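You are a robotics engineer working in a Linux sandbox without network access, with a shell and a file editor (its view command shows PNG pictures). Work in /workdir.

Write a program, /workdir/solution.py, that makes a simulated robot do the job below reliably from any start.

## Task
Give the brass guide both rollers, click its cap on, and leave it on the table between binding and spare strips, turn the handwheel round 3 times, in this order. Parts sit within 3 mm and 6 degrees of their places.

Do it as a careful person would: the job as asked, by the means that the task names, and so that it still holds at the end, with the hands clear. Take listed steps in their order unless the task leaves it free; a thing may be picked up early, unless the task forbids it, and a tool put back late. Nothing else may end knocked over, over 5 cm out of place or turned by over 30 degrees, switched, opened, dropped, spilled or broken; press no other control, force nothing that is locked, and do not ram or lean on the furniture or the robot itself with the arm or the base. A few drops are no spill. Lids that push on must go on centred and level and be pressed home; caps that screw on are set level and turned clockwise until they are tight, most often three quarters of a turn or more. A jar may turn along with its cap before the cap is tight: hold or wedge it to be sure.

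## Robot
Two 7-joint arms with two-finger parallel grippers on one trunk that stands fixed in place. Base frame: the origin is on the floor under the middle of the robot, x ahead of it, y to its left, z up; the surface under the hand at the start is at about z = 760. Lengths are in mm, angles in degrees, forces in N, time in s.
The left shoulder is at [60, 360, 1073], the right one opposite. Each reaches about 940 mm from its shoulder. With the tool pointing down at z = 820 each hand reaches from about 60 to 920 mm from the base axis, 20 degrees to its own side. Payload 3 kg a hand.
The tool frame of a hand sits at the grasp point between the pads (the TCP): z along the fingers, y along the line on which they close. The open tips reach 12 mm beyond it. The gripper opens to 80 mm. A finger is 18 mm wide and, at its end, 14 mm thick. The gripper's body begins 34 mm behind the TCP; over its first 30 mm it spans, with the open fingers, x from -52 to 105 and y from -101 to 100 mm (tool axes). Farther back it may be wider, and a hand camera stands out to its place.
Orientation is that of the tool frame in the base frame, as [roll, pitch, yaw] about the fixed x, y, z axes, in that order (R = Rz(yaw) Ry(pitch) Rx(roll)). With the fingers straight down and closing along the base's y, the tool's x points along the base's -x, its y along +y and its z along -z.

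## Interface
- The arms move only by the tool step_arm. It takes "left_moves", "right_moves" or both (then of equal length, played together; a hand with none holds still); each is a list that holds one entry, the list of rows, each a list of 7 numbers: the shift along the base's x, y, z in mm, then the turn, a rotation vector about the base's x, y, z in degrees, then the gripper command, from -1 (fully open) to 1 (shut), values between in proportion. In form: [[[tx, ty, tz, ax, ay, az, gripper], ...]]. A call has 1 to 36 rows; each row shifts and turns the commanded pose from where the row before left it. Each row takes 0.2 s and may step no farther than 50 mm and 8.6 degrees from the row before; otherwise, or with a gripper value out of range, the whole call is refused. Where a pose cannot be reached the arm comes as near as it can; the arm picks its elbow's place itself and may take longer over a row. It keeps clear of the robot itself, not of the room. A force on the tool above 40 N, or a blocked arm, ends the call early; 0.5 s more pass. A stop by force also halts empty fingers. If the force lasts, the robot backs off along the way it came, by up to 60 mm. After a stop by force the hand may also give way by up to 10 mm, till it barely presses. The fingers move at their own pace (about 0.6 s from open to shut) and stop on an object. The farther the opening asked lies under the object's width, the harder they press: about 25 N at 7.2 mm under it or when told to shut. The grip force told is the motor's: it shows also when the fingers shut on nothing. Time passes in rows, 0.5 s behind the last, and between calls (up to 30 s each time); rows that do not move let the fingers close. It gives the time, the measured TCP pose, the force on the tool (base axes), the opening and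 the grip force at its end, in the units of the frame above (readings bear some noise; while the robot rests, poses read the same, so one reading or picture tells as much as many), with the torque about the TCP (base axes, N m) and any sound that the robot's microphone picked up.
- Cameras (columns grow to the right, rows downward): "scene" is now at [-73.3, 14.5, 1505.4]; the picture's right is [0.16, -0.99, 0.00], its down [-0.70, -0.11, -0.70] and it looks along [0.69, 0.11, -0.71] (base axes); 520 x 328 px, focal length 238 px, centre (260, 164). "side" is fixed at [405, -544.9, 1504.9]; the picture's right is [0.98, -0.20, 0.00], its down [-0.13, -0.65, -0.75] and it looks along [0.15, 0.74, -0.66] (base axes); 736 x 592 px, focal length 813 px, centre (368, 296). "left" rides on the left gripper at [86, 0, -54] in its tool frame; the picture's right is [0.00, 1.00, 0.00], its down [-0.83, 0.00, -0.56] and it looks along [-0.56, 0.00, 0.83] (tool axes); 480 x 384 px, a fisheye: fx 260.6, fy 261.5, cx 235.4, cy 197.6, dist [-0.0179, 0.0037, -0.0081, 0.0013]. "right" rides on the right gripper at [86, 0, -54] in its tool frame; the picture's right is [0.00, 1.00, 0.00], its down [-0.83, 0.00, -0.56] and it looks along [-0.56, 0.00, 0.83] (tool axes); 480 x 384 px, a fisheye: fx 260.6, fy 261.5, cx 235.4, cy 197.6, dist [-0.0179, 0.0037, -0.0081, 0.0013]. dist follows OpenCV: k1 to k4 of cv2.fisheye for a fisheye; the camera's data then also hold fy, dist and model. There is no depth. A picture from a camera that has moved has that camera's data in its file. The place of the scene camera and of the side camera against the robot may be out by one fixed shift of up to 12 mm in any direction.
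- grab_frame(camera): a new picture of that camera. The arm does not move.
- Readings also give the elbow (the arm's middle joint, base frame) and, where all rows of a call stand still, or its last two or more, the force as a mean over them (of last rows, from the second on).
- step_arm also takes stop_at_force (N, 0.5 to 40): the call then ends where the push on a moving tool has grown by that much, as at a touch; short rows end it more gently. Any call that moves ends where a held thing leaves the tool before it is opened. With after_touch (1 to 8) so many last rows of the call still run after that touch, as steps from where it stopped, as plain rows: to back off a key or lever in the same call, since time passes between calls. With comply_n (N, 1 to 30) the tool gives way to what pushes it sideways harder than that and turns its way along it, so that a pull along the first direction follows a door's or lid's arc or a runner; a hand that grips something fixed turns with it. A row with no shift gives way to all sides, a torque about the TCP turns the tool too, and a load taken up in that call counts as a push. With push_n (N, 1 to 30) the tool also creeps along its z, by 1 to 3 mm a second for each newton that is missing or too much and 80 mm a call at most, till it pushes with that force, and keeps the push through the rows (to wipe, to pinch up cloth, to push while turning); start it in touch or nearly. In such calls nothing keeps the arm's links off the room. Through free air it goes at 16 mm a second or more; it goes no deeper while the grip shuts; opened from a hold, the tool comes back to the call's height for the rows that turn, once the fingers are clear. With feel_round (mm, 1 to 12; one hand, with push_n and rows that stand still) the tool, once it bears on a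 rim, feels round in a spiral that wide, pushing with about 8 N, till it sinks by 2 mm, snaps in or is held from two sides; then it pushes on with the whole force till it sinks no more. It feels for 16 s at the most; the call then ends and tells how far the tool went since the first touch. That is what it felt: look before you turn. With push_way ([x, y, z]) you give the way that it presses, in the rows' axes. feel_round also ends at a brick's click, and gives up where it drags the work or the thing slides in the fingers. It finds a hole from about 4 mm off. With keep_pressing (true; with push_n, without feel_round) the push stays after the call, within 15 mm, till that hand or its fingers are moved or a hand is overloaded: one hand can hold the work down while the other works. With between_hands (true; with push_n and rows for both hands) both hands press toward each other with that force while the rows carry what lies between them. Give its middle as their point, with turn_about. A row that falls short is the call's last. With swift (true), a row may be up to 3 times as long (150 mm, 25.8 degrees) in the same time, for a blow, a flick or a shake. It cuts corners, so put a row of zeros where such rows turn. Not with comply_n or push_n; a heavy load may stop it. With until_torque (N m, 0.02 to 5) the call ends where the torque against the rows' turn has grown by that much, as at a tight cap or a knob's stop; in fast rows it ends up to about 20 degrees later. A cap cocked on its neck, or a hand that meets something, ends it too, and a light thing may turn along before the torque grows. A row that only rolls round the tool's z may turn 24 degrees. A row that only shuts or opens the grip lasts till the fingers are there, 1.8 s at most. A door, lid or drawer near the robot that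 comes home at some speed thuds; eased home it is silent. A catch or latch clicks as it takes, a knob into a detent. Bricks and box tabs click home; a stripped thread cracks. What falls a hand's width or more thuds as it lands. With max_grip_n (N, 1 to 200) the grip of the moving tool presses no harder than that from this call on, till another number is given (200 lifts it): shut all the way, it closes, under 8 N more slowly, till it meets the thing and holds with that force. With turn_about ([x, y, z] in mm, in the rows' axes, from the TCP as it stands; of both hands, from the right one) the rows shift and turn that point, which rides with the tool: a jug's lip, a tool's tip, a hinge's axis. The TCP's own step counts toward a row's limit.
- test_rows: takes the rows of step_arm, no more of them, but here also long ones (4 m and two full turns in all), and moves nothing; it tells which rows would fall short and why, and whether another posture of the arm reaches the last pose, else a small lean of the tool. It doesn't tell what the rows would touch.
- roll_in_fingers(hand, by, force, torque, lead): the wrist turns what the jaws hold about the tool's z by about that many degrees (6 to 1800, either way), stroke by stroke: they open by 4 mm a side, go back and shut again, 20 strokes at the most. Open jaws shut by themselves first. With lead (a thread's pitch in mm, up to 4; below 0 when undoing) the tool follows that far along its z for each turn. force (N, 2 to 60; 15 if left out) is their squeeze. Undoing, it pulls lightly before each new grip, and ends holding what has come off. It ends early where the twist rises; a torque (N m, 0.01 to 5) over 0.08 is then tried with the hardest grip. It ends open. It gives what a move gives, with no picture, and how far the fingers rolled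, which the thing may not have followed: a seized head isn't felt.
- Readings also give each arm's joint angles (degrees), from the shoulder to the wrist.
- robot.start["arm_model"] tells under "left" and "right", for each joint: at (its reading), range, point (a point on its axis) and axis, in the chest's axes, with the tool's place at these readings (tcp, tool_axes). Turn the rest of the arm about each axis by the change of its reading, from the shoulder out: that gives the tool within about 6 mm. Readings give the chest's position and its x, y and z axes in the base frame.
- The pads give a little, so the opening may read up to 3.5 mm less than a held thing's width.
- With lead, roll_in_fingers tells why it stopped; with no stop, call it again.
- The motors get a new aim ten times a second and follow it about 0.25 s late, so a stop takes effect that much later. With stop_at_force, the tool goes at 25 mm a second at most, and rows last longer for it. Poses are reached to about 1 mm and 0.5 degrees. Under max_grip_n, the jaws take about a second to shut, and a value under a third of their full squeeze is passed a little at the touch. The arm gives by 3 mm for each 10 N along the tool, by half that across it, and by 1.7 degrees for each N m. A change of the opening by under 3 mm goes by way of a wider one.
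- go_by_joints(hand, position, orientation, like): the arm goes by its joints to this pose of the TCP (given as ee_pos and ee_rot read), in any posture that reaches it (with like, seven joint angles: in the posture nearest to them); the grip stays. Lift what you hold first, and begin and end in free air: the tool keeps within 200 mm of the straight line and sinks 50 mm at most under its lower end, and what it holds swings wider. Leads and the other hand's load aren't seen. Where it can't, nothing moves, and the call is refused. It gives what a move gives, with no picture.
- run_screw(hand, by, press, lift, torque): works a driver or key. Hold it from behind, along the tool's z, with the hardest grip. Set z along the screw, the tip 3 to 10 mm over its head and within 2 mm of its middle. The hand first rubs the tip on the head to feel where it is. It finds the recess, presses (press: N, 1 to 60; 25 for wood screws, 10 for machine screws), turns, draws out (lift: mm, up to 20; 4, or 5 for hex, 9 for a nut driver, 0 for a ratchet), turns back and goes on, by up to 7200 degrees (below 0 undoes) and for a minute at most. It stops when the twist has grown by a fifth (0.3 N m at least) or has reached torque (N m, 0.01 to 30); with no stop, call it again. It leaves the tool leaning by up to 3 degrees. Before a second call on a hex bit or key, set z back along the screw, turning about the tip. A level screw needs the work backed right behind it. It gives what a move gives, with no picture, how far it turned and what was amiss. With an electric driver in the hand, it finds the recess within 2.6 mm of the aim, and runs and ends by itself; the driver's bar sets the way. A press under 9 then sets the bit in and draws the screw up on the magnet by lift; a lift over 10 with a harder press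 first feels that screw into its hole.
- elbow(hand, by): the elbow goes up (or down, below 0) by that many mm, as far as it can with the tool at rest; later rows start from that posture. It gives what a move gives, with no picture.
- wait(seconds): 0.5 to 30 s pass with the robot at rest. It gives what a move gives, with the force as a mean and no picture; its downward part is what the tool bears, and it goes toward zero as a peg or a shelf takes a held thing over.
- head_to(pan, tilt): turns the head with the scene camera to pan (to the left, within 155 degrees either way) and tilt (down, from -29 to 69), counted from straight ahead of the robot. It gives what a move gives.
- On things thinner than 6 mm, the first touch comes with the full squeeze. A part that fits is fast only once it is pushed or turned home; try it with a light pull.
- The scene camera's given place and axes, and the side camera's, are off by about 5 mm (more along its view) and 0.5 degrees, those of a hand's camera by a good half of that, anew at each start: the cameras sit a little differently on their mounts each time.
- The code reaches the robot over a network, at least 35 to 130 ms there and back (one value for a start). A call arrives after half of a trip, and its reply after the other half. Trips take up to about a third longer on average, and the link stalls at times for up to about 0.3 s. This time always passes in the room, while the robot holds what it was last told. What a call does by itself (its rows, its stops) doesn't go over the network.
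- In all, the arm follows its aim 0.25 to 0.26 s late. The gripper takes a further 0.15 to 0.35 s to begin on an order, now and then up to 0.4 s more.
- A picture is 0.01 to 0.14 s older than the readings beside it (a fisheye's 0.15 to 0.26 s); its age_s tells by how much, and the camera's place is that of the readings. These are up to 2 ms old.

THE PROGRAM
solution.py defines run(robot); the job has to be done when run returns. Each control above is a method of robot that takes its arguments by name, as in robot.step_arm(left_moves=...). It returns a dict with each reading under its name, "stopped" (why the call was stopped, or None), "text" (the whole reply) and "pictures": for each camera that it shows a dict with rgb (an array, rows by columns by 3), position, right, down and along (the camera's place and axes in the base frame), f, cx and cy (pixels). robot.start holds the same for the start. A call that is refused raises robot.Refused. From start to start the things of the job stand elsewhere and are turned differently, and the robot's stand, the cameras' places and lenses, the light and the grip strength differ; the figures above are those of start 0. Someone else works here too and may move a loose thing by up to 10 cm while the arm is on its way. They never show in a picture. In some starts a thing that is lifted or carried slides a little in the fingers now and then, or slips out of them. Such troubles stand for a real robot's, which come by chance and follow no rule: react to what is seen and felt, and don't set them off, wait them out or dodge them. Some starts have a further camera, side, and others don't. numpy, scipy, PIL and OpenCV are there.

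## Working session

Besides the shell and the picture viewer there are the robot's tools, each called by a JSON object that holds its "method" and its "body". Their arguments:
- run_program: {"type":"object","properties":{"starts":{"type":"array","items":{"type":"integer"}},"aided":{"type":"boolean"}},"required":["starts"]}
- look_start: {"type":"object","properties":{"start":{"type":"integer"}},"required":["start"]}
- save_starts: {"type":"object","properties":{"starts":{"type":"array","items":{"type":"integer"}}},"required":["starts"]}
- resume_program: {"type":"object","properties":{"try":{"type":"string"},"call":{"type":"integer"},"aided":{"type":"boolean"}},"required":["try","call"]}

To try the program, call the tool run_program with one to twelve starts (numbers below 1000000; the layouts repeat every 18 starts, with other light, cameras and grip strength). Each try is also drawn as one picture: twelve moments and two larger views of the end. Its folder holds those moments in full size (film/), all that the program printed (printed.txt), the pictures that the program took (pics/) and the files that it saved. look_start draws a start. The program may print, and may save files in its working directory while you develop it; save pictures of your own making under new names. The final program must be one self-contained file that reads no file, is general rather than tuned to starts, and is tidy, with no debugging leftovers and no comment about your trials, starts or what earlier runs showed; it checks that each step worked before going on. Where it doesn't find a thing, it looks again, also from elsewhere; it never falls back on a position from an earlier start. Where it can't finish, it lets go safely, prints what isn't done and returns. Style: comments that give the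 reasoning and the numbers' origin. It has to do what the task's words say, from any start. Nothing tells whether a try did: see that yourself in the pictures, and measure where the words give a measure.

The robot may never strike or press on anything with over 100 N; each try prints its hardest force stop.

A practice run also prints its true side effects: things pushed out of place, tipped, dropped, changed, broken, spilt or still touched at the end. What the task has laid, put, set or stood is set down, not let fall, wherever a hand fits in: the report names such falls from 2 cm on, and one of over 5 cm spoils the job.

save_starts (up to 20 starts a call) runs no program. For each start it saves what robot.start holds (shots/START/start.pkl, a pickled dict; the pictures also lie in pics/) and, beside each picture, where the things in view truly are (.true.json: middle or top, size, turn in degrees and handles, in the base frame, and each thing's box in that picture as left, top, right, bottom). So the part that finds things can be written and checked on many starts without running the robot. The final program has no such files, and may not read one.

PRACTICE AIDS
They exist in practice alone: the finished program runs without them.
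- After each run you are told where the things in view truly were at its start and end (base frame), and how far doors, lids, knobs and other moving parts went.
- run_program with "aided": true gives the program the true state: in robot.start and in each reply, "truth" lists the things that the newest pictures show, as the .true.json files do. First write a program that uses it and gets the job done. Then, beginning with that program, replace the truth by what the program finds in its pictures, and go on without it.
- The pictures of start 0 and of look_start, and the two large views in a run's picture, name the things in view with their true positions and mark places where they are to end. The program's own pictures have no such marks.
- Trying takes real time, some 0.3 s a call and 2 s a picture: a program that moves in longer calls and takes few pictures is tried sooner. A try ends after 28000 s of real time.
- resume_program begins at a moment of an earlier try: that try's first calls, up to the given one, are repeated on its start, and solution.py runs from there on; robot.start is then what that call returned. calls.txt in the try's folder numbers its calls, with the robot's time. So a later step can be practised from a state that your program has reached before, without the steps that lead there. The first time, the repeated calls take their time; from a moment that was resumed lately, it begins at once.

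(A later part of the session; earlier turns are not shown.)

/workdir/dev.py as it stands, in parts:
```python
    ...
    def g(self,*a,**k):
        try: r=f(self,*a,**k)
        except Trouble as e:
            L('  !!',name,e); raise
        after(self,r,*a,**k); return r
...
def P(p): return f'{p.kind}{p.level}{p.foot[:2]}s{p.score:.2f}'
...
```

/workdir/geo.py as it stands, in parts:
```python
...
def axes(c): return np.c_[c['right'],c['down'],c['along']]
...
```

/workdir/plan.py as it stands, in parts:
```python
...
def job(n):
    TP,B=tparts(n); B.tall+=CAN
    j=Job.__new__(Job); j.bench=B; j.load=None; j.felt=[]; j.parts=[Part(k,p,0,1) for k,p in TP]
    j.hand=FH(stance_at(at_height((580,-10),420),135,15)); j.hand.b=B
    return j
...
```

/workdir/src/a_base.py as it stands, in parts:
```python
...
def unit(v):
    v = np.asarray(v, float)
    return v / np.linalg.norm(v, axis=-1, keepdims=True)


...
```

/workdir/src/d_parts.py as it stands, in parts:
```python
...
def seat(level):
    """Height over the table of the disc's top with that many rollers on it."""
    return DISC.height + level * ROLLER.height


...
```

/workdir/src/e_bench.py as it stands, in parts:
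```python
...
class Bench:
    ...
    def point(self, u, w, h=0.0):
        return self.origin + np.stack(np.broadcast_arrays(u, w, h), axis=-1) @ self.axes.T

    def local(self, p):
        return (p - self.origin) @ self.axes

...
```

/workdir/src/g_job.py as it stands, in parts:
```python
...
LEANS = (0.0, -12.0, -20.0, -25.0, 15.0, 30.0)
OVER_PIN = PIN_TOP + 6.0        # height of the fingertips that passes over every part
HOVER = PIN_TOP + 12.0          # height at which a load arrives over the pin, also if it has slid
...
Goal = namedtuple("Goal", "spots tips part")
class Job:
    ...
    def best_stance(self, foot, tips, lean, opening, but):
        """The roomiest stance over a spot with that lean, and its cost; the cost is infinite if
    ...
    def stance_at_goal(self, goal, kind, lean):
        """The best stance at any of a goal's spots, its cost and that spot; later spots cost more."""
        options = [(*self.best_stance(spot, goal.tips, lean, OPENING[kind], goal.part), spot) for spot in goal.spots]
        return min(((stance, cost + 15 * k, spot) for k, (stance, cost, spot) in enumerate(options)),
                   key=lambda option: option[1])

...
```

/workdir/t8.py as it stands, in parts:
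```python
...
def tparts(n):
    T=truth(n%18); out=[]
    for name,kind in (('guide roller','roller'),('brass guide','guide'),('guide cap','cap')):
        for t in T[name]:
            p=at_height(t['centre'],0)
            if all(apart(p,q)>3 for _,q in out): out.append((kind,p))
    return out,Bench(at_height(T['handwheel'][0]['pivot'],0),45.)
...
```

{"method": "run_program", "body": {"starts": [118,119,120,121,122,123,124,125]}}

```text
start 118: the program ran to its end; ended at 501 s after 265 calls; force stops 0; side effects: none; picture: runs/020_start118/film.png
truly, at the start (base frame, mm): table between binding and spare strips top [820.0, 368.0, 760.0], turned -135.0 degrees; brass guide middle [546.0, 113.0, 777.0], turned -123.0 degrees; guide roller middle [486.0, 70.0, 765.0], turned -97.0 degrees; guide roller middle [443.0, 20.0, 765.0], turned 40.0 degrees; guide cap middle [506.0, -16.0, 768.0], turned -126.0 degrees; handwheel middle [663.0, 20.0, 962.0], turned to 0.0 degrees (shut 0.0, open 360.0); speed dial middle [674.0, 88.0, 1037.0], turned to 0.0 degrees (shut -90.0, open 90.0); bobbin winder latch middle [717.0, 37.0, 1020.0], turned to -35.0 degrees (shut -35.0, open 10.0); stitch length dial middle [678.0, 121.0, 928.0], turned to -15.0 degrees (shut -105.0, open 105.0); bobbin winder spindle middle [736.0, 63.0, 1014.0], turned to 0.0 degrees (shut 0.0, open 360.0); needle lamp switch middle [800.0, 165.0, 1015.0], turned to -40.0 degrees (shut -40.0, open 40.0); reverse lever middle [673.0, 122.0, 868.0], turned to -0.0 degrees (shut 0.0, open 25.0); red thread cone middle [725.0, -251.0, 890.0], turned -135.0 degrees; upper tension knob middle [881.0, 320.0, 1010.0], turned to 0.0 degrees (shut -150.0, open 150.0);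 oil can middle [516.0, -219.0, 853.0], turned -35.0 degrees; thread take-up lever middle [916.0, 331.0, 1001.0], turned to 0.0 degrees (shut -2.0, open 66.0)
truly, at the end (base frame, mm): table between binding and spare strips top [820.0, 368.0, 760.0], turned -135.0 degrees; brass guide middle [820.0, 370.0, 777.0], turned 177.0 degrees; guide roller middle [820.0, 370.0, 769.0], turned -121.0 degrees; guide roller middle [820.0, 370.0, 780.0], turned -2.0 degrees; guide cap middle [820.0, 370.0, 795.0], turned -176.0 degrees; handwheel middle [663.0, 20.0, 962.0], turned to 1089.6 degrees (shut 0.0, open 360.0); speed dial middle [674.0, 88.0, 1037.0], turned to 0.0 degrees (shut -90.0, open 90.0); stitch length dial middle [678.0, 121.0, 928.0], turned to -15.0 degrees (shut -105.0, open 105.0); stitch button middle [723.0, 129.0, 1025.0], slid to -0.0 (shut 0.0, open 3.0); bobbin winder latch middle [717.0, 37.0, 1020.0], turned to -35.0 degrees (shut -35.0, open 10.0); bobbin winder spindle middle [736.0, 63.0, 1014.0], turned to 0.0 degrees (shut 0.0, open 360.0); reverse lever middle [673.0, 122.0, 868.0], turned to -0.0 degrees (shut 0.0, open 25.0); white tailor's chalk middle [564.0, 47.0, 763.0], turned -115.0 degrees; needle lamp switch middle [800.0, 165.0, 1015.0], turned to -40.0 degrees (shut -40.0, open 40.0); marker pen middle [395.0, -86.0, 769.0], turned 169.0 degrees; white bobbin middle [649.0, -55.0, 768.0], turned -135.0 degrees
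truly, parts that move: handwheel turns from 0 (shut) to 360 (open) degrees: 0 at the start, 0 to 1089.6 on the way, 1089.6 at the end; speed dial turns from -90 (shut) to 90 (open) degrees: 0 at the start, 0 to 0 on the way, 0 at the end; bobbin winder latch turns from -35 (shut) to 10 (open) degrees: -35 at the start, -35 to -35 on the way, -35 at the end; stitch length dial turns from -105 (shut) to 105 (open) degrees: -15 at the start, -15 to -15 on the way, -15 at the end; bobbin winder spindle turns from 0 (shut) to 360 (open) degrees: 0 at the start, 0 to 0 on the way, 0 at the end; needle lamp switch turns from -40 (shut) to 40 (open) degrees: -40 at the start, -40 to -40 on the way, -40 at the end; reverse lever turns from 0 (shut) to 25 (open) degrees: -0 at the start, -0 to -0 on the way, -0 at the end; upper tension knob turns from -150 (shut) to 150 (open) degrees: 0 at the start, 0 to 0 on the way, 0 at the end
Setback: the roller is not where it was.
Done.

start 119: the program ran to its end; ended at 514 s after 266 calls; force stops 0; side effects: none; picture: runs/020_start119/film.png
truly, at the start (base frame, mm): table between binding and spare strips top [856.0, 332.0, 760.0], turned -135.0 degrees; brass guide middle [671.0, 139.0, 777.0], turned -39.0 degrees; guide roller middle [581.0, -83.0, 765.0], turned -132.0 degrees; guide roller middle [493.0, -49.0, 765.0], turned -136.0 degrees; guide cap middle [519.0, 8.0, 768.0], turned -126.0 degrees; handwheel middle [698.0, -16.0, 962.0], turned to 0.0 degrees (shut 0.0, open 360.0); speed dial middle [710.0, 53.0, 1037.0], turned to 0.0 degrees (shut -90.0, open 90.0); bobbin winder latch middle [752.0, 1.0, 1020.0], turned to -35.0 degrees (shut -35.0, open 10.0); red thread cone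 middle [760.0, -286.0, 890.0], turned -135.0 degrees; stitch length dial middle [713.0, 86.0, 928.0], turned to -15.0 degrees (shut -105.0, open 105.0); needle lamp switch middle [836.0, 129.0, 1015.0], turned to -40.0 degrees (shut -40.0, open 40.0); bobbin winder spindle middle [771.0, 28.0, 1014.0], turned to 0.0 degrees (shut 0.0, open 360.0); reverse lever middle [709.0, 87.0, 868.0], turned to -0.0 degrees (shut 0.0, open 25.0); oil can middle [551.0, -254.0, 853.0], turned -35.0 degrees; upper tension knob middle [917.0, 285.0, 1010.0], turned to 0.0 degrees (shut -150.0, open 150.0); red bobbin middle [689.0, -143.0, 768.0], turned -135.0 degrees
truly, at the end (base frame, mm): table between binding and spare strips top [856.0, 332.0, 760.0], turned -135.0 degrees; brass guide middle [855.0, 333.0, 777.0], turned -24.0 degrees; guide roller middle [855.0, 333.0, 769.0], turned 177.0 degrees; guide roller middle [855.0, 333.0, 780.0], turned -91.0 degrees; guide cap middle [855.0, 333.0, 795.0], turned -80.0 degrees; handwheel middle [698.0, -16.0, 962.0], turned to 1084.3 degrees (shut 0.0, open 360.0); speed dial middle [710.0, 53.0, 1037.0], turned to 0.0 degrees (shut -90.0, open 90.0); stitch length dial middle [713.0, 86.0, 928.0], turned to -15.0 degrees (shut -105.0, open 105.0); stitch button middle [758.0, 93.0, 1025.0], slid to -0.0 (shut 0.0, open 3.0); bobbin winder latch middle [752.0, 1.0, 1020.0], turned to -35.0 degrees (shut -35.0, open 10.0); bobbin winder spindle middle [771.0, 28.0, 1014.0], turned to 0.0 degrees (shut 0.0, open 360.0); reverse lever middle [709.0, 87.0, 868.0], turned to -0.0 degrees (shut 0.0, open 25.0); white tailor's chalk middle [600.0, 11.0, 763.0], turned -115.0 degrees; marker pen middle [430.0, -122.0, 769.0], turned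 169.0 degrees; white bobbin middle [684.0, -91.0, 768.0], turned -135.0 degrees; empty bobbin middle [659.0, -122.0, 768.0], turned -135.0 degrees
truly, parts that move: handwheel turns from 0 (shut) to 360 (open) degrees: 0 at the start, 0 to 1084.3 on the way, 1084.3 at the end; speed dial turns from -90 (shut) to 90 (open) degrees: 0 at the start, 0 to 0 on the way, 0 at the end; bobbin winder latch turns from -35 (shut) to 10 (open) degrees: -35 at the start, -35 to -35 on the way, -35 at the end; stitch length dial turns from -105 (shut) to 105 (open) degrees: -15 at the start, -15 to -15 on the way, -15 at the end; needle lamp switch turns from -40 (shut) to 40 (open) degrees: -40 at the start, -40 to -40 on the way, -40 at the end; bobbin winder spindle turns from 0 (shut) to 360 (open) degrees: 0 at the start, 0 to 0 on the way, 0 at the end; reverse lever turns from 0 (shut) to 25 (open) degrees: -0 at the start, -0 to -0 on the way, -0 at the end; upper tension knob turns from -150 (shut) to 150 (open) degrees: 0 at the start, 0 to 0 on the way, 0 at the end
Done.

start 120: the program ran to its end; ended at 498 s after 262 calls; force stops 0; side effects: none; picture: runs/020_start120/film.png
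truly, at the start (base frame, mm): table between binding and spare strips top [820.0, 297.0, 760.0], turned -135.0 degrees; brass guide middle [617.0, 122.0, 777.0], turned -120.0 degrees; guide roller middle [484.0, 5.0, 765.0], turned -131.0 degrees; guide roller middle [447.0, -71.0, 765.0], turned -146.0 degrees; guide cap middle [553.0, -92.0, 768.0], turned -139.0 degrees; handwheel middle [663.0, -51.0, 962.0], turned to 0.0 degrees (shut 0.0, open 360.0); bobbin winder latch middle [717.0, -34.0, 1020.0], turned to -35.0 degrees (shut -35.0, open 10.0); speed dial middle [674.0, 17.0, 1037.0], turned to 0.0 degrees (shut -90.0, open 90.0); bobbin winder spindle middle [736.0, -8.0, 1014.0], turned to 0.0 degrees (shut 0.0, open 360.0); stitch button middle [723.0, 58.0, 1025.0], slid to -0.0 (shut 0.0, open 3.0); upper tension knob middle [881.0, 250.0, 1010.0], turned to 0.0 degrees (shut -150.0, open 150.0); counter reset button middle [704.0, 40.0, 1025.0], slid to -0.0 (shut 0.0, open 3.0); needle lamp switch middle [800.0, 94.0, 1015.0], turned to -40.0 degrees (shut -40.0, open 40.0); stitch length dial middle [678.0, 51.0, 928.0], turned to -15.0 degrees (shut -105.0, open 105.0); lower tension knob middle [877.0, 256.0, 905.0], turned to 0.0 degrees (shut -150.0, open 150.0); red thread cone middle [725.0, -322.0, 890.0], turned -135.0 degrees
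truly, at the end (base frame, mm): table between binding and spare strips top [820.0, 297.0, 760.0], turned -135.0 degrees; brass guide middle [820.0, 298.0, 777.0], turned -120.0 degrees; guide roller middle [820.0, 299.0, 769.0], turned -131.0 degrees; guide roller middle [820.0, 298.0, 780.0], turned -147.0 degrees; guide cap middle [820.0, 298.0, 795.0], turned 171.0 degrees; handwheel middle [663.0, -51.0, 962.0], turned to 1090.4 degrees (shut 0.0, open 360.0); speed dial middle [674.0, 17.0, 1037.0], turned to 0.0 degrees (shut -90.0, open 90.0); counter reset button middle [704.0, 40.0, 1025.0], slid to -0.0 (shut 0.0, open 3.0); stitch length dial middle [678.0, 51.0, 928.0], turned to -15.0 degrees (shut -105.0, open 105.0); stitch button middle [723.0, 58.0, 1025.0], slid to -0.0 (shut 0.0, open 3.0); bobbin winder latch middle [717.0, -34.0, 1020.0], turned to -35.0 degrees (shut -35.0, open 10.0); bobbin winder spindle middle [736.0, -8.0, 1014.0], turned to 0.0 degrees (shut 0.0, open 360.0); reverse lever middle [673.0, 52.0, 868.0], turned to -0.0 degrees (shut 0.0, open 25.0); white tailor's chalk middle [565.0, -24.0, 763.0], turned -115.0 degrees; marker pen middle [395.0, -157.0, 769.0], turned 169.0 degrees; power switch middle [451.0, 23.0, 682.0], turned to 40.0 degrees (shut -40.0, open 40.0)
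truly, parts that move: handwheel turns from 0 (shut) to 360 (open) degrees: 0 at the start, 0 to 1090.4 on the way, 1090.4 at the end; bobbin winder latch turns from -35 (shut) to 10 (open) degrees: -35 at the start, -35 to -35 on the way, -35 at the end; speed dial turns from -90 (shut) to 90 (open) degrees: 0 at the start, 0 to 0 on the way, 0 at the end; bobbin winder spindle turns from 0 (shut) to 360 (open) degrees: 0 at the start, 0 to 0 on the way, 0 at the end; stitch button slides from 0 (shut) to 3 (open) mm: -0 at the start, -0 to -0 on the way, -0 at the end; upper tension knob turns from -150 (shut) to 150 (open) degrees: 0 at the start, 0 to 0 on the way, 0 at the end; counter reset button slides from 0 (shut) to 3 (open) mm: -0 at the start, -0 to -0 on the way, -0 at the end; needle lamp switch turns from -40 (shut) to 40 (open) degrees: -40 at the start, -40 to -40 on the way, -40 at the end
Done.

start 121: the program ran to its end; ended at 471 s after 255 calls; force stops 0; side effects: none; picture: runs/020_start121/film.png
truly, at the start (base frame, mm): table between binding and spare strips top [820.0, 368.0, 760.0], turned -135.0 degrees; brass guide middle [637.0, 184.0, 777.0], turned -122.0 degrees; guide roller middle [513.0, 95.0, 765.0], turned -129.0 degrees; guide roller middle [469.0, 42.0, 765.0], turned -143.0 degrees; guide cap middle [516.0, -14.0, 768.0], turned -39.0 degrees; handwheel middle [663.0, 20.0, 962.0], turned to 0.0 degrees (shut 0.0, open 360.0); bobbin winder latch middle [717.0, 37.0, 1020.0], turned to -35.0 degrees (shut -35.0, open 10.0); speed dial middle [674.0, 88.0, 1037.0], turned to 0.0 degrees (shut -90.0, open 90.0); red thread cone middle [725.0, -251.0, 890.0], turned -135.0 degrees; bobbin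 winder spindle middle [736.0, 63.0, 1014.0], turned to 0.0 degrees (shut 0.0, open 360.0); oil can middle [516.0, -219.0, 853.0], turned -35.0 degrees; stitch button middle [723.0, 129.0, 1025.0], slid to -0.0 (shut 0.0, open 3.0); empty bobbin middle [624.0, -86.0, 768.0], turned -135.0 degrees; stitch length dial middle [678.0, 121.0, 928.0], turned to -15.0 degrees (shut -105.0, open 105.0); red bobbin middle [653.0, -107.0, 768.0], turned -135.0 degrees; bobbin tray middle [636.0, -99.0, 768.0], turned -129.0 degrees
truly, at the end (base frame, mm): table between binding and spare strips top [820.0, 368.0, 760.0], turned -135.0 degrees; brass guide middle [822.0, 367.0, 777.0], turned -107.0 degrees; guide roller middle [822.0, 368.0, 769.0], turned -99.0 degrees; guide roller middle [822.0, 367.0, 780.0], turned -98.0 degrees; guide cap middle [822.0, 367.0, 795.0], turned -83.0 degrees; handwheel middle [663.0, 20.0, 962.0], turned to 1092.8 degrees (shut 0.0, open 360.0); speed dial middle [674.0, 88.0, 1037.0], turned to 0.0 degrees (shut -90.0, open 90.0); stitch length dial middle [678.0, 121.0, 928.0], turned to -15.0 degrees (shut -105.0, open 105.0); bobbin winder latch middle [717.0, 37.0, 1020.0], turned to -35.0 degrees (shut -35.0, open 10.0); bobbin winder spindle middle [736.0, 63.0, 1014.0], turned to 0.0 degrees (shut 0.0, open 360.0); reverse lever middle [673.0, 122.0, 868.0], turned to -0.0 degrees (shut 0.0, open 25.0); white tailor's chalk middle [564.0, 47.0, 763.0], turned -115.0 degrees; needle lamp switch middle [800.0, 165.0, 1015.0], turned to -40.0 degrees (shut -40.0, open 40.0); marker pen middle [395.0, -86.0, 769.0], turned 169.0 degrees; white bobbin middle [649.0, -55.0, 768.0], turned -135.0 degrees; empty bobbin middle [624.0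, -86.0, 768.0], turned -135.0 degrees
truly, parts that move: handwheel turns from 0 (shut) to 360 (open) degrees: 0 at the start, -0.1 to 1092.8 on the way, 1092.8 at the end; bobbin winder latch turns from -35 (shut) to 10 (open) degrees: -35 at the start, -35 to -35 on the way, -35 at the end; speed dial turns from -90 (shut) to 90 (open) degrees: 0 at the start, 0 to 0 on the way, 0 at the end; bobbin winder spindle turns from 0 (shut) to 360 (open) degrees: 0 at the start, 0 to 0 on the way, 0 at the end; stitch button slides from 0 (shut) to 3 (open) mm: -0 at the start, -0 to -0 on the way, -0 at the end; stitch length dial turns from -105 (shut) to 105 (open) degrees: -15 at the start, -15 to -15 on the way, -15 at the end; reverse lever turns from 0 (shut) to 25 (open) degrees: -0 at the start, -0 to -0 on the way, -0 at the end; needle lamp switch turns from -40 (shut) to 40 (open) degrees: -40 at the start, -40 to -40 on the way, -40 at the end
Done.

start 122: the program ran to its end; ended at 477 s after 253 calls; force stops 0; side effects: none; picture: runs/020_start122/film.png
truly, at the start (base frame, mm): table between binding and spare strips top [820.0, 368.0, 760.0], turned -135.0 degrees; brass guide middle [576.0, 143.0, 777.0], turned -160.0 degrees; guide roller middle [502.0, 93.0, 765.0], turned -136.0 degrees; guide roller middle [443.0, 9.0, 765.0], turned -108.0 degrees; guide cap middle [610.0, 2.0, 768.0], turned -156.0 degrees; handwheel middle [663.0, 20.0, 962.0], turned to 0.0 degrees (shut 0.0, open 360.0); bobbin winder latch middle [717.0, 37.0, 1020.0], turned to -35.0 degrees (shut -35.0, open 10.0); speed dial middle [674.0, 88.0, 1037.0], turned to 0.0 degrees (shut -90.0, open 90.0); bobbin winder spindle middle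 [736.0, 63.0, 1014.0], turned to 0.0 degrees (shut 0.0, open 360.0); counter reset button middle [704.0, 110.0, 1025.0], slid to -0.0 (shut 0.0, open 3.0); stitch button middle [723.0, 129.0, 1025.0], slid to -0.0 (shut 0.0, open 3.0); red thread cone middle [725.0, -251.0, 890.0], turned -135.0 degrees; stitch length dial middle [678.0, 121.0, 928.0], turned to -15.0 degrees (shut -105.0, open 105.0); needle lamp switch middle [800.0, 165.0, 1015.0], turned to -40.0 degrees (shut -40.0, open 40.0); reverse lever middle [673.0, 122.0, 868.0], turned to -0.0 degrees (shut 0.0, open 25.0); upper tension knob middle [881.0, 320.0, 1010.0], turned to 0.0 degrees (shut -150.0, open 150.0)
truly, at the end (base frame, mm): table between binding and spare strips top [820.0, 368.0, 760.0], turned -135.0 degrees; brass guide middle [819.0, 372.0, 777.0], turned -145.0 degrees; guide roller middle [819.0, 372.0, 769.0], turned -136.0 degrees; guide roller middle [819.0, 372.0, 780.0], turned -93.0 degrees; guide cap middle [819.0, 372.0, 795.0], turned 113.0 degrees; handwheel middle [663.0, 20.0, 962.0], turned to 1091.4 degrees (shut 0.0, open 360.0); speed dial middle [674.0, 88.0, 1037.0], turned to 0.0 degrees (shut -90.0, open 90.0); counter reset button middle [704.0, 110.0, 1025.0], slid to -0.0 (shut 0.0, open 3.0); stitch length dial middle [678.0, 121.0, 928.0], turned to -15.0 degrees (shut -105.0, open 105.0); stitch button middle [723.0, 129.0, 1025.0], slid to -0.0 (shut 0.0, open 3.0); bobbin winder latch middle [717.0, 37.0, 1020.0], turned to -35.0 degrees (shut -35.0, open 10.0); bobbin winder spindle middle [736.0, 63.0, 1014.0], turned to 0.0 degrees (shut 0.0, open 360.0); reverse lever middle [673.0, 122.0, 868.0], turned to -0.0 degrees (shut 0.0, open 25.0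); white tailor's chalk middle [564.0, 47.0, 763.0], turned -115.0 degrees; needle lamp switch middle [800.0, 165.0, 1015.0], turned to -40.0 degrees (shut -40.0, open 40.0); marker pen middle [395.0, -86.0, 769.0], turned 169.0 degrees
truly, parts that move: handwheel turns from 0 (shut) to 360 (open) degrees: 0 at the start, 0 to 1091.4 on the way, 1091.4 at the end; bobbin winder latch turns from -35 (shut) to 10 (open) degrees: -35 at the start, -35 to -35 on the way, -35 at the end; speed dial turns from -90 (shut) to 90 (open) degrees: 0 at the start, 0 to 0 on the way, 0 at the end; bobbin winder spindle turns from 0 (shut) to 360 (open) degrees: 0 at the start, 0 to 0 on the way, 0 at the end; counter reset button slides from 0 (shut) to 3 (open) mm: -0 at the start, -0 to -0 on the way, -0 at the end; stitch button slides from 0 (shut) to 3 (open) mm: -0 at the start, -0 to -0 on the way, -0 at the end; stitch length dial turns from -105 (shut) to 105 (open) degrees: -15 at the start, -15 to -15 on the way, -15 at the end; needle lamp switch turns from -40 (shut) to 40 (open) degrees: -40 at the start, -40 to -40 on the way, -40 at the end
Done.

start 123: the program ran to its end; ended at 486 s after 254 calls; force stops 0; side effects: none; picture: runs/020_start123/film.png
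truly, at the start (base frame, mm): table between binding and spare strips top [856.0, 403.0, 760.0], turned -135.0 degrees; brass guide middle [649.0, 216.0, 777.0], turned -150.0 degrees; guide roller middle [559.0, 140.0, 765.0], turned -141.0 degrees; guide roller middle [489.0, 57.0, 765.0], turned -120.0 degrees; guide cap middle [585.0, -28.0, 768.0], turned -151.0 degrees; handwheel middle [698.0, 55.0, 962.0], turned to 0.0 degrees (shut 0.0, open 360.0); bobbin winder latch middle [752.0, 72.0, 1020.0], turned to -35.0 degrees (shut -35.0, open 10.0); speed dial middle [710.0, 123.0, 1037.0], turned to 0.0 degrees (shut -90.0, open 90.0); red thread cone middle [760.0, -216.0, 890.0], turned -135.0 degrees; bobbin winder spindle middle [771.0, 98.0, 1014.0], turned to 0.0 degrees (shut 0.0, open 360.0); oil can middle [551.0, -184.0, 853.0], turned -35.0 degrees; counter reset button middle [740.0, 146.0, 1025.0], slid to -0.0 (shut 0.0, open 3.0); empty bobbin middle [659.0, -51.0, 768.0], turned -135.0 degrees; red bobbin middle [689.0, -72.0, 768.0], turned -135.0 degrees; stitch length dial middle [713.0, 157.0, 928.0], turned to -15.0 degrees (shut -105.0, open 105.0); bobbin tray middle [672.0, -64.0, 768.0], turned -129.0 degrees
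truly, at the end (base frame, mm): table between binding and spare strips top [856.0, 403.0, 760.0], turned -135.0 degrees; brass guide middle [854.0, 406.0, 777.0], turned -150.0 degrees; guide roller middle [854.0, 406.0, 769.0], turned -111.0 degrees; guide roller middle [854.0, 406.0, 780.0], turned -73.0 degrees; guide cap middle [854.0, 406.0, 795.0], turned -165.0 degrees; handwheel middle [698.0, 55.0, 962.0], turned to 1089.1 degrees (shut 0.0, open 360.0); speed dial middle [710.0, 123.0, 1037.0], turned to 0.0 degrees (shut -90.0, open 90.0); stitch length dial middle [713.0, 157.0, 928.0], turned to -15.0 degrees (shut -105.0, open 105.0); stitch button middle [758.0, 164.0, 1025.0], slid to -0.0 (shut 0.0, open 3.0); bobbin winder latch middle [752.0, 72.0, 1020.0], turned to -35.0 degrees (shut -35.0, open 10.0); bobbin winder spindle middle [771.0, 98.0, 1014.0], turned to 0.0 degrees (shut 0.0, open 360.0); reverse lever middle [709.0, 158.0, 868.0], turned to -0.0 degrees (shut 0.0, open 25.0); white tailor's chalk middle [600.0, 82.0, 763.0], turned -115.0 degrees; marker pen middle [430.0, -51.0, 769.0], turned 169.0 degrees; power switch middle [486.0, 129.0, 682.0], turned to 40.0 degrees (shut -40.0, open 40.0); white bobbin middle [684.0, -20.0, 768.0], turned -135.0 degrees
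truly, parts that move: handwheel turns from 0 (shut) to 360 (open) degrees: 0 at the start, 0 to 1089.1 on the way, 1089.1 at the end; bobbin winder latch turns from -35 (shut) to 10 (open) degrees: -35 at the start, -35 to -35 on the way, -35 at the end; speed dial turns from -90 (shut) to 90 (open) degrees: 0 at the start, 0 to 0 on the way, 0 at the end; bobbin winder spindle turns from 0 (shut) to 360 (open) degrees: 0 at the start, 0 to 0 on the way, 0 at the end; counter reset button slides from 0 (shut) to 3 (open) mm: -0 at the start, -0 to -0 on the way, -0 at the end; stitch length dial turns from -105 (shut) to 105 (open) degrees: -15 at the start, -15 to -15 on the way, -15 at the end; needle lamp switch turns from -40 (shut) to 40 (open) degrees: -40 at the start, -40 to -40 on the way, -40 at the end; reverse lever turns from 0 (shut) to 25 (open) degrees: -0 at the start, -0 to -0 on the way, -0 at the end
Done.

start 124: the program ran to its end; ended at 456 s after 252 calls; force stops 0; side effects: none; picture: runs/020_start124/film.png
truly, at the start (base frame, mm): table between binding and spare strips top [891.0, 368.0, 760.0], turned -135.0 degrees; brass guide middle [600.0, 115.0, 777.0], turned 110.0 degrees; guide roller middle [556.0, 64.0, 765.0], turned -122.0 degrees; guide roller middle [500.0, 15.0, 765.0], turned -140.0 degrees; guide cap middle [666.0, -18.0, 768.0], turned -141.0 degrees; handwheel middle [734.0, 19.0, 962.0], turned to 0.0 degrees (shut 0.0, open 360.0); oil can middle [587.0, -219.0, 853.0], turned -35.0 degrees; speed dial middle [745.0, 88.0, 1037.0], turned to 0.0 degrees (shut -90.0, open 90.0); marker cap middle [458.0, -136.0, 768.0], turned 169.0 degrees; marker pen middle [466.0, -86.0, 769.0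], turned 169.0 degrees; bobbin winder latch middle [788.0, 36.0, 1020.0], turned to -35.0 degrees (shut -35.0, open 10.0); red thread cone middle [795.0, -251.0, 890.0], turned -135.0 degrees; bobbin winder spindle middle [807.0, 63.0, 1014.0], turned to 0.0 degrees (shut 0.0, open 360.0); stitch length dial middle [748.0, 121.0, 928.0], turned to -15.0 degrees (shut -105.0, open 105.0); empty bobbin middle [694.0, -86.0, 768.0], turned -135.0 degrees; bobbin tray middle [707.0, -99.0, 768.0], turned -129.0 degrees
truly, at the end (base frame, mm): table between binding and spare strips top [891.0, 368.0, 760.0], turned -135.0 degrees; brass guide middle [889.0, 371.0, 777.0], turned 140.0 degrees; guide roller middle [889.0, 372.0, 769.0], turned -62.0 degrees; guide roller middle [888.0, 371.0, 780.0], turned -110.0 degrees; guide cap middle [889.0, 371.0, 795.0], turned -172.0 degrees; handwheel middle [734.0, 19.0, 962.0], turned to 1088.7 degrees (shut 0.0, open 360.0); speed dial middle [745.0, 88.0, 1037.0], turned to 0.0 degrees (shut -90.0, open 90.0); counter reset button middle [775.0, 110.0, 1025.0], slid to -0.0 (shut 0.0, open 3.0); stitch length dial middle [748.0, 121.0, 928.0], turned to -15.0 degrees (shut -105.0, open 105.0); stitch button middle [793.0, 129.0, 1025.0], slid to -0.0 (shut 0.0, open 3.0); bobbin winder latch middle [788.0, 36.0, 1020.0], turned to -35.0 degrees (shut -35.0, open 10.0); bobbin winder spindle middle [807.0, 63.0, 1014.0], turned to 0.0 degrees (shut 0.0, open 360.0); reverse lever middle [744.0, 122.0, 868.0], turned to -0.0 degrees (shut 0.0, open 25.0); white tailor's chalk middle [635.0, 47.0, 763.0], turned -115.0 degrees; needle lamp switch middle [871.0, 165.0, 1015.0], turned to -40.0 degrees (shut -40.0, open 40.0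); marker pen middle [466.0, -86.0, 769.0], turned 169.0 degrees
truly, parts that move: handwheel turns from 0 (shut) to 360 (open) degrees: 0 at the start, 0 to 1088.7 on the way, 1088.7 at the end; speed dial turns from -90 (shut) to 90 (open) degrees: 0 at the start, 0 to 0 on the way, 0 at the end; bobbin winder latch turns from -35 (shut) to 10 (open) degrees: -35 at the start, -35 to -35 on the way, -35 at the end; bobbin winder spindle turns from 0 (shut) to 360 (open) degrees: 0 at the start, 0 to 0 on the way, 0 at the end; stitch length dial turns from -105 (shut) to 105 (open) degrees: -15 at the start, -15 to -15 on the way, -15 at the end; needle lamp switch turns from -40 (shut) to 40 (open) degrees: -40 at the start, -40 to -40 on the way, -40 at the end; reverse lever turns from 0 (shut) to 25 (open) degrees: -0 at the start, -0 to -0 on the way, -0 at the end; counter reset button slides from 0 (shut) to 3 (open) mm: -0 at the start, -0 to -0 on the way, -0 at the end
Done.

start 125: the program ran to its end; ended at 504 s after 268 calls; force stops 1, the hardest at 40 N; side effects: none; picture: runs/020_start125/film.png
truly, at the start (base frame, mm): table between binding and spare strips top [820.0, 438.0, 760.0], turned -135.0 degrees; brass guide middle [607.0, 240.0, 777.0], turned -118.0 degrees; guide roller middle [526.0, 165.0, 765.0], turned -133.0 degrees; guide roller middle [454.0, 115.0, 765.0], turned -136.0 degrees; guide cap middle [488.0, 47.0, 768.0], turned -134.0 degrees; handwheel middle [663.0, 90.0, 962.0], turned to 0.0 degrees (shut 0.0, open 360.0); red thread cone middle [725.0, -180.0, 890.0], turned -135.0 degrees; bobbin winder latch middle [717.0, 107.0, 1020.0], turned to -35.0 degrees (shut -35.0, open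 10.0); bobbin winder spindle middle [736.0, 134.0, 1014.0], turned to 0.0 degrees (shut 0.0, open 360.0); speed dial middle [674.0, 159.0, 1037.0], turned to 0.0 degrees (shut -90.0, open 90.0); oil can middle [516.0, -148.0, 853.0], turned -35.0 degrees; red bobbin middle [653.0, -37.0, 768.0], turned -135.0 degrees; stitch length dial middle [678.0, 192.0, 928.0], turned to -15.0 degrees (shut -105.0, open 105.0); bobbin tray middle [636.0, -28.0, 768.0], turned -129.0 degrees; empty bobbin middle [624.0, -16.0, 768.0], turned -135.0 degrees; black bobbin middle [675.0, -7.0, 768.0], turned -135.0 degrees
truly, at the end (base frame, mm): table between binding and spare strips top [820.0, 438.0, 760.0], turned -135.0 degrees; brass guide middle [819.0, 440.0, 777.0], turned -89.0 degrees; guide roller middle [819.0, 440.0, 769.0], turned -121.0 degrees; guide roller middle [819.0, 440.0, 780.0], turned -78.0 degrees; guide cap middle [819.0, 440.0, 795.0], turned -75.0 degrees; handwheel middle [663.0, 90.0, 962.0], turned to 1086.5 degrees (shut 0.0, open 360.0); speed dial middle [674.0, 159.0, 1037.0], turned to 0.0 degrees (shut -90.0, open 90.0); stitch length dial middle [678.0, 192.0, 928.0], turned to -15.0 degrees (shut -105.0, open 105.0); stitch button middle [723.0, 199.0, 1025.0], slid to -0.0 (shut 0.0, open 3.0); bobbin winder latch middle [717.0, 107.0, 1020.0], turned to -35.0 degrees (shut -35.0, open 10.0); bobbin winder spindle middle [736.0, 134.0, 1014.0], turned to 0.0 degrees (shut 0.0, open 360.0); reverse lever middle [673.0, 193.0, 868.0], turned to -0.0 degrees (shut 0.0, open 25.0); white tailor's chalk middle [565.0, 117.0, 763.0], turned -115.0 degrees; needle lamp switch middle [800.0, 235.0, 1015.0], turned to -40.0 degrees (shut -40.0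, open 40.0); marker pen middle [395.0, -16.0, 769.0], turned 169.0 degrees; white bobbin middle [649.0, 16.0, 768.0], turned -135.0 degrees
truly, parts that move: handwheel turns from 0 (shut) to 360 (open) degrees: 0 at the start, 0 to 1086.5 on the way, 1086.5 at the end; bobbin winder latch turns from -35 (shut) to 10 (open) degrees: -35 at the start, -35 to -35 on the way, -35 at the end; bobbin winder spindle turns from 0 (shut) to 360 (open) degrees: 0 at the start, 0 to 0 on the way, 0 at the end; speed dial turns from -90 (shut) to 90 (open) degrees: 0 at the start, 0 to 0 on the way, 0 at the end; stitch length dial turns from -105 (shut) to 105 (open) degrees: -15 at the start, -15 to -15 on the way, -15 at the end; needle lamp switch turns from -40 (shut) to 40 (open) degrees: -40 at the start, -40 to -40 on the way, -40 at the end; reverse lever turns from 0 (shut) to 25 (open) degrees: -0 at the start, -0 to -0 on the way, -0 at the end; upper tension knob turns from -150 (shut) to 150 (open) degrees: 0 at the start, 0 to 0 on the way, 0 at the end
Done.
```

```bash
cd /workdir; grep -n -B8 -A6 'follow' runs/020_start125/log.txt | grep -v elbow | cut -c1-230 | sed -n 1,50p; grep -h SLID runs/020*/log.txt | cut -c1-150; grep -c 'no clear way' runs/020*/log.txt | tr '\n' ' '; cat runs/020_start125/printed.txt
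```

```text
38-[21 t127]  load roller off [ 0.15 -0.5   0.24] tilt [ 0.15  0.28 -0.03] s1.00 w 39.4 F [0.13 0.35 0.05] 
39- travel [  69. -145.   62.] [119.97 -12.  ] [  9.  24.   4. 130.  23.  19. -69.]
40-[22 t134]  load roller off [ 0.27 -0.29  0.02] tilt [-0.01  0.19  0.  ] s1.00 w 39.4 F [-0.24  0.09 -0.17] 
41-  sight guide1[605.72 240.62]s0.98 moved [-0.14 -0.29]
42-[23 t136]  load roller off [ 0.37 -0.28  0.31] tilt [-0.1   0.05  0.02] s1.00 w 39.4 F [ 0.16  0.19 -0.13] 
43-  sight guide1[605.73 240.75]s1.00 moved [0.02 0.13]
44-  sink True [-0.08 -0.02 13.7 ] z 801.2 [-0.4  0.  -0.4]
45-  sink True [-0.18 -0.22 13.5 ] z 801.0 [-0.3 -0.1 -0.2]
46:  follow  ['the left tool went since the first touch: [0.7, -0.7, 0.0]'] [607.2 239.6 789.6] [-0.56  0.03  7.5 ] 39.4
47-[24 t165]  sight guide2[606.28 240.81]s1.00 moved [0.54 0.06]
48- travel [-151.  -93.   55.] [ 89.97 -12.  ] [ 19.  23.  16. 135.  12.  16. -68.]
49-[25 t173]  sight cap0[487.81  48.08]s1.00 moved [ 0.37 -0.05]
50-  sink False [-0.51  0.02 -1.01] z 795.6 [-0.7  0.  -0.6]
51-[26 t175]  sight cap0[488.21  48.26]s0.95 moved [0.4  0.18]
52:  follow stopped in row 17 (left hand): the force on the tool passed its limit at 40 N (the readings are from after the [] [487.   48.3 773.9] [-0.7  0.4  0.2] 30.1
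53-  sink True [-1.21  0.04  5.29] z 773.9 [-0.7  0.4  0.2]
54-  shut 15.3 [ 0.12 -0.18  0.09]
55-[27 t185]  load cap off [-0.19 -0.72  0.37] tilt [ 1.19  4.52 -0.25] s1.00 w 15.3 F [-0.22 -0.22  0.24] 
56- travel [  70. -145.   63.] [134.97 -12.  ] [ 12.  24.   1. 131.  21.  16. -52.]
57-[28 t192]  load cap off [-0.22 -0.13  0.58] tilt [ 0.07  4.34 -0.02] s0.96 w 15.3 F [0.41 0.02 0.03] 
58-  sight guide2[606.33 240.88]s1.00 moved [0.05 0.07]
59-[29 t193]  load cap off [0.2  0.07 0.95] tilt [ 0.19  4.17 -0.04] s0.88 w 15.3 F [ 0.45 -0.1  -0.64] 
60-  sight guide2[606.25 241.02]s0.97 moved [-0.08  0.15]
61-  sink True [ 0.1  -0.18 10.3 ] z 810.6 [-0.2  0.8 -0.2]
62-  sink True [-0.5  -0.68  3.3 ] z 803.6 [-0.1  0.7  0.7]
63:  follow stopped in row 2 (left hand): it sank and bears again, or is held from two sides; the commanded pose is now th ['the left tool went since the first touch: [1.8, 0.9, -0.9]', 'heard: snap'] [607.9 241.2 802.3] [-1.79  0
64-[30 t208]  sight guide3[608.61 240.36]s1.00 moved [ 2.36 -0.67]
65- travel [ 330. -190.  120.] [164.97 -12.  ] [  1.  36. -10.  99.  19.  35. -37.]
66-[31 t212]place [819.57 439.69 760.  ] [ 361. -135.    0.]
67- travel [  71. -143.   66.] [119.97 -20.  ] [ -5.  25.  18. 131.  33.  14. -81.]
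68-[32 t218]  sight guide3[608.66 239.89]s1.00 moved [ 0.05 -0.47]
69-  sink False [ 0.64 -0.19  0.35] z 822.9 [ 0.1 -0.3  0.3]
[27 t175]  load cap off [-0.77  0.09  3.15] tilt [5.6  0.5  0.01] s1.00 w 14.7 F [0.38 0.05 0.04] SLID
[14 t84]  load roller off [ 1.27 -0.04 -0.14] tilt [-0.23 -0.66  0.08] s1.00 w 39.0 F [-0.12 -0.25 -0.51] SLID
runs/020_start118/log.txt:0 runs/020_start119/log.txt:0 runs/020_start120/log.txt:0 runs/020_start121/log.txt:0 runs/020_start122/log.txt:1 runs/020_start123/log.txt:0 runs/020_start124/log.txt:0 runs/020_start125/log.txt:0 Done.
```

```bash
cd /workdir; cat > moves.py <<'E'
import re,glob,sys,numpy as np
A=sys.argv[1:]; sys.argv=sys.argv[:1]
from t8 import tparts
for f in sorted(sum([glob.glob(f'runs/{a}*/log.txt') for a in A],[])):
    n=int(re.search(r'start(\d+)',f)[1]); TP,B=tparts(n); seen=[]; o=[]
    for line in open(f):
        t=re.findall(r't(\d+)\]',line)
        if 'survey' in line or ' sight ' in line:
            for k,l,x,y in re.findall(r'(roller|cap|guide)(\d)\[ *([-\d.]+) +([-\d.]+) *\]',line):
                p=np.array([float(x),float(y),760]); q=B.local(p)
                if q[0]>300: continue
                d=min(np.linalg.norm(p-r) for kk,r in TP if kk==k)
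                if d>15 and all(np.linalg.norm(p-s)>15 for s in seen): seen.append(p); o.append(f'{k}{l} t{t[-1] if t else "?"} d{d:.0f} ->({q[0]:.0f},{q[1]:.0f})')
    if o: print(f[5:17],*o,sep=' | ')
E
python3 moves.py 013 014 018 019 020; grep -h -A9 'cap.*SLID' runs/020*/log.txt | cut -c1-170
```

```text
013_start101 | roller0 t43 d75 ->(-220,-71)
014_start106 | roller0 t77 d72 ->(-156,-91)
014_start107 | roller0 t58 d51 ->(10,-142)
018_start109 | roller0 t71 d51 ->(-78,-172)
018_start110 | roller0 t58 d50 ->(-116,-139)
018_start111 | guide0 t? d69 ->(92,-144)
018_start113 | roller0 t116 d91 ->(-172,-119) | guide3 t270 d88 ->(85,-168)
019_start109 | cap0 t53 d64 ->(-109,-63)
019_start110 | roller0 t95 d70 ->(-201,-101)
019_start117 | roller0 t50 d30 ->(-47,-144)
020_start118 | roller0 t110 d87 ->(-190,-77)
020_start125 | roller0 t70 d51 ->(6,-168)
[27 t175]  load cap off [-0.77  0.09  3.15] tilt [5.6  0.5  0.01] s1.00 w 14.7 F [0.38 0.05 0.04] SLID
  sight guide2[547.18 112.63]s1.00 moved [-0.02  0.08]
[28 t177]  load cap off [-0.73 -0.02  0.42] tilt [4.47 0.1  0.01] s0.96 w 14.7 F [ 0.08  0.14 -0.01] 
  sight guide2[547.09 112.67]s1.00 moved [-0.09  0.04]
  sink True [0.69 0.46 2.75] z 804.1 [-0.7  0.3 -0.4]
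  follow stopped in row 2 (left hand): it sank and bears again, or is held from two sides; the commanded pose is now th ['the left tool went since the first touch: [1.4, 
[29 t190]  sight guide3[549.97 112.39]s1.00 moved [ 2.89 -0.28]
 travel [ 330. -190.  120.] [165.06 -12.  ] [  3.  35.  -6. 101.  13.  33. -26.]
[30 t196]place [821.59 368.67 760.  ] [ 361. -135.    0.]
 travel [ -12. -146.   65.] [195.06 -12.  ] [ 52.  25. -23. 133.   2.  15.  45.]
```

```bash
cd /workdir; cat > cover.py <<'E'
import sys; AA=sys.argv[1:]; sys.argv=sys.argv[:1]
from plan import *
us=np.arange(-280,181,20); ws=np.arange(-185,36,20)
for n in map(int,AA):
    j=job(n); g=j.guide; P=[j.bench.local(p.foot)[:2].round().astype(int).tolist() for p in j.parts]; j.parts=[g]
    okg=[l for l in LEANS if np.isfinite(j.best_stance(g.foot,(HOVER+2,4),l,54,g)[1])]
    okp=[l for l in LEANS if np.isfinite(j.stance_at_goal(Goal([j.bench.point(361,-135)-k*unit(j.bench.axes[:,0]+1.5*j.bench.axes[:,1]) for k in (0,8,16,24)],(seat(2),seat(2)+30),g),'guide',l)[1])]
    print('layout',n,j.bench.origin[:2],P,'guide leans',okg,'place leans',okp)
    for w in ws[::-1]:
        a=b=''
        for u in us:
            p=j.bench.point(u,w); j.parts=[]
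            ok=[l for l in LEANS if np.isfinite(j.best_stance(p,(OVER_PIN,1),l,54,None)[1])]
            near=any(np.hypot(u-x,w-y)<=100 for x,y in P[:2]+P[3:]); nearg=np.hypot(u-P[2][0],w-P[2][1])<=100
            a+=' ' if not near else '.' if set(ok)&set(okg) else 'o' if ok else 'X'
            if nearg:
                ok=[l for l in LEANS if np.isfinite(j.best_stance(p,(HOVER+2,4),l,54,None)[1])]
                ok2=[l for l in LEANS if np.isfinite(j.best_stance(p,(seat(2)+26,seat(2)+1),l,26,None)[1])]
                b+='X' if not ok else 'p' if not set(ok2)&set(okp) else str(len(ok))
            else: b+=' '
        print(f'{w:5d} |{a}|{b}|')
E
(python3 cover.py 1 9 11 > c1.out &); python3 cover.py 5 13 17 > c2.out; sleep 5; cat c1.out c2.out
```

```text
layout 5 [661. -53.] [[-69, -162], [-122, -43], [-3, -165], [-38, -17]] guide leans [0.0, -12.0, -20.0, -25.0, 15.0, 30.0] place leans [0.0, -12.0, -20.0, -25.0, 15.0, 30.0]
   35 |     ........XXXX       |                        |
   15 |    .........XXXX       |                        |
   -5 |    .........XXXXX      |                        |
  -25 |   ..........XXXXX      |                        |
  -45 |   ..........XXXX       |                        |
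  -65 |    ..........XXX       |                        |
  -85 |    ...........X        |           6432XX       |
 -105 |    ...........         |          665531XX      |
 -125 |      ..........        |          666544312     |
 -145 |      ..........        |         6666666555     |
 -165 |      ..........        |         6666666666     |
 -185 |      ..........        |         6666666666     |
layout 13 [661.  18.] [[-50, -159], [-119, -153], [101, -134], [-125, -80]] guide leans [-12.0, -20.0, -25.0] place leans [0.0, -12.0, -20.0, -25.0, 15.0, 30.0]
   35 |                        |                        |
   15 |       ...              |                        |
   -5 |     .......            |                        |
  -25 |    ........            |                        |
  -45 |    .........           |                 XXXXX  |
  -65 |   ...........          |                XXXXXXX |
  -85 |   ............         |               XXXXXXXXX|
 -105 |   ............X        |               1XXXXXX22|
 -125 |    ............X       |               1X1222234|
 -145 |    .............       |               665556555|
 -165 |    .............       |               666666666|
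 -185 |    .............       |               666666666|
layout 17 [661.  89.] [[-41, -150], [-127, -165], [69, -145], [-152, -93]] guide leans [0.0, -12.0, -20.0, -25.0] place leans [0.0, -12.0, -20.0, -25.0, 15.0, 30.0]
   35 |                        |                        |
   15 |                        |                        |
   -5 |     ....               |                        |
  -25 |   ........             |                        |
  -45 |   ........             |                        |
  -65 |  ...........XX         |               XXXXXX   |
  -85 |  ............XX        |              XXXXXXXX  |
 -105 |  .............XX       |             31XXXXXXXX |
 -125 |  .............oX       |             421XX22223 |
 -145 |   ..............       |             6666455655 |
 -165 |   ..............       |             6666666666 |
 -185 |   ..............       |             6666666666 |
```

```bash
cd /workdir; sleep 20; cat c1.out
```

```text
layout 1 [732. -53.] [[-29, -152], [-126, -153], [49, -128], [-160, -102]] guide leans [-12.0, -20.0, -25.0] place leans [-12.0, -20.0, -25.0, 15.0, 30.0]
   35 |                        |                        |
   15 |                        |                        |
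   -5 |     ...                |                        |
  -25 |   .......              |                        |
  -45 |  .........             |              XXXXXX    |
  -65 |  ............XX        |             pXXXXXXX   |
  -85 |  .............XX       |            432XXXXXX   |
 -105 |  ..............X       |            5532XXXXXX  |
 -125 |  ................      |            6654332222  |
 -145 |  ................      |            6666555565  |
 -165 |   ...............      |            6666666666  |
 -185 |   ...............      |             66666666   |
layout 9 [767. -18.] [[-74, -155], [-139, -148], [78, -135], [-128, -77]] guide leans [-12.0, -20.0, -25.0] place leans [-20.0, -25.0, 30.0]
   35 |                        |                        |
   15 |      ....              |                        |
   -5 |     .......            |                        |
  -25 |    ........            |                        |
  -45 |   ..........           |                XXXXX   |
  -65 |   ..........           |               XXXXXXX  |
  -85 |   ...........          |              2XXXXXXXX |
 -105 |   ............         |              32XXXXXX2 |
 -125 |   .............        |             6543322223 |
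 -145 |   .............        |             6665555655 |
 -165 |   .............        |              666666666 |
 -185 |   .............        |              666666666 |
layout 11 [697. -18.] [[-128, -36], [-166, -122], [93, -129], [-107, -144]] guide leans [-20.0, -25.0] place leans [0.0, -12.0, -20.0, -25.0, 15.0, 30.0]
   35 |     .......            |                        |
   15 |    ........            |                        |
   -5 |   ..........           |                        |
  -25 |   ..........           |                        |
  -45 |   ..........           |                XXXXXX  |
  -65 |  ...........           |               XXXXXXXX |
  -85 |  ...........           |               XXXXXXXXX|
 -105 | .............          |              31XXXXXX23|
 -125 | .............          |              5433222234|
 -145 | .............          |              6665556555|
 -165 |  ............          |              6666666666|
 -185 |  ............          |               66666666 |
```

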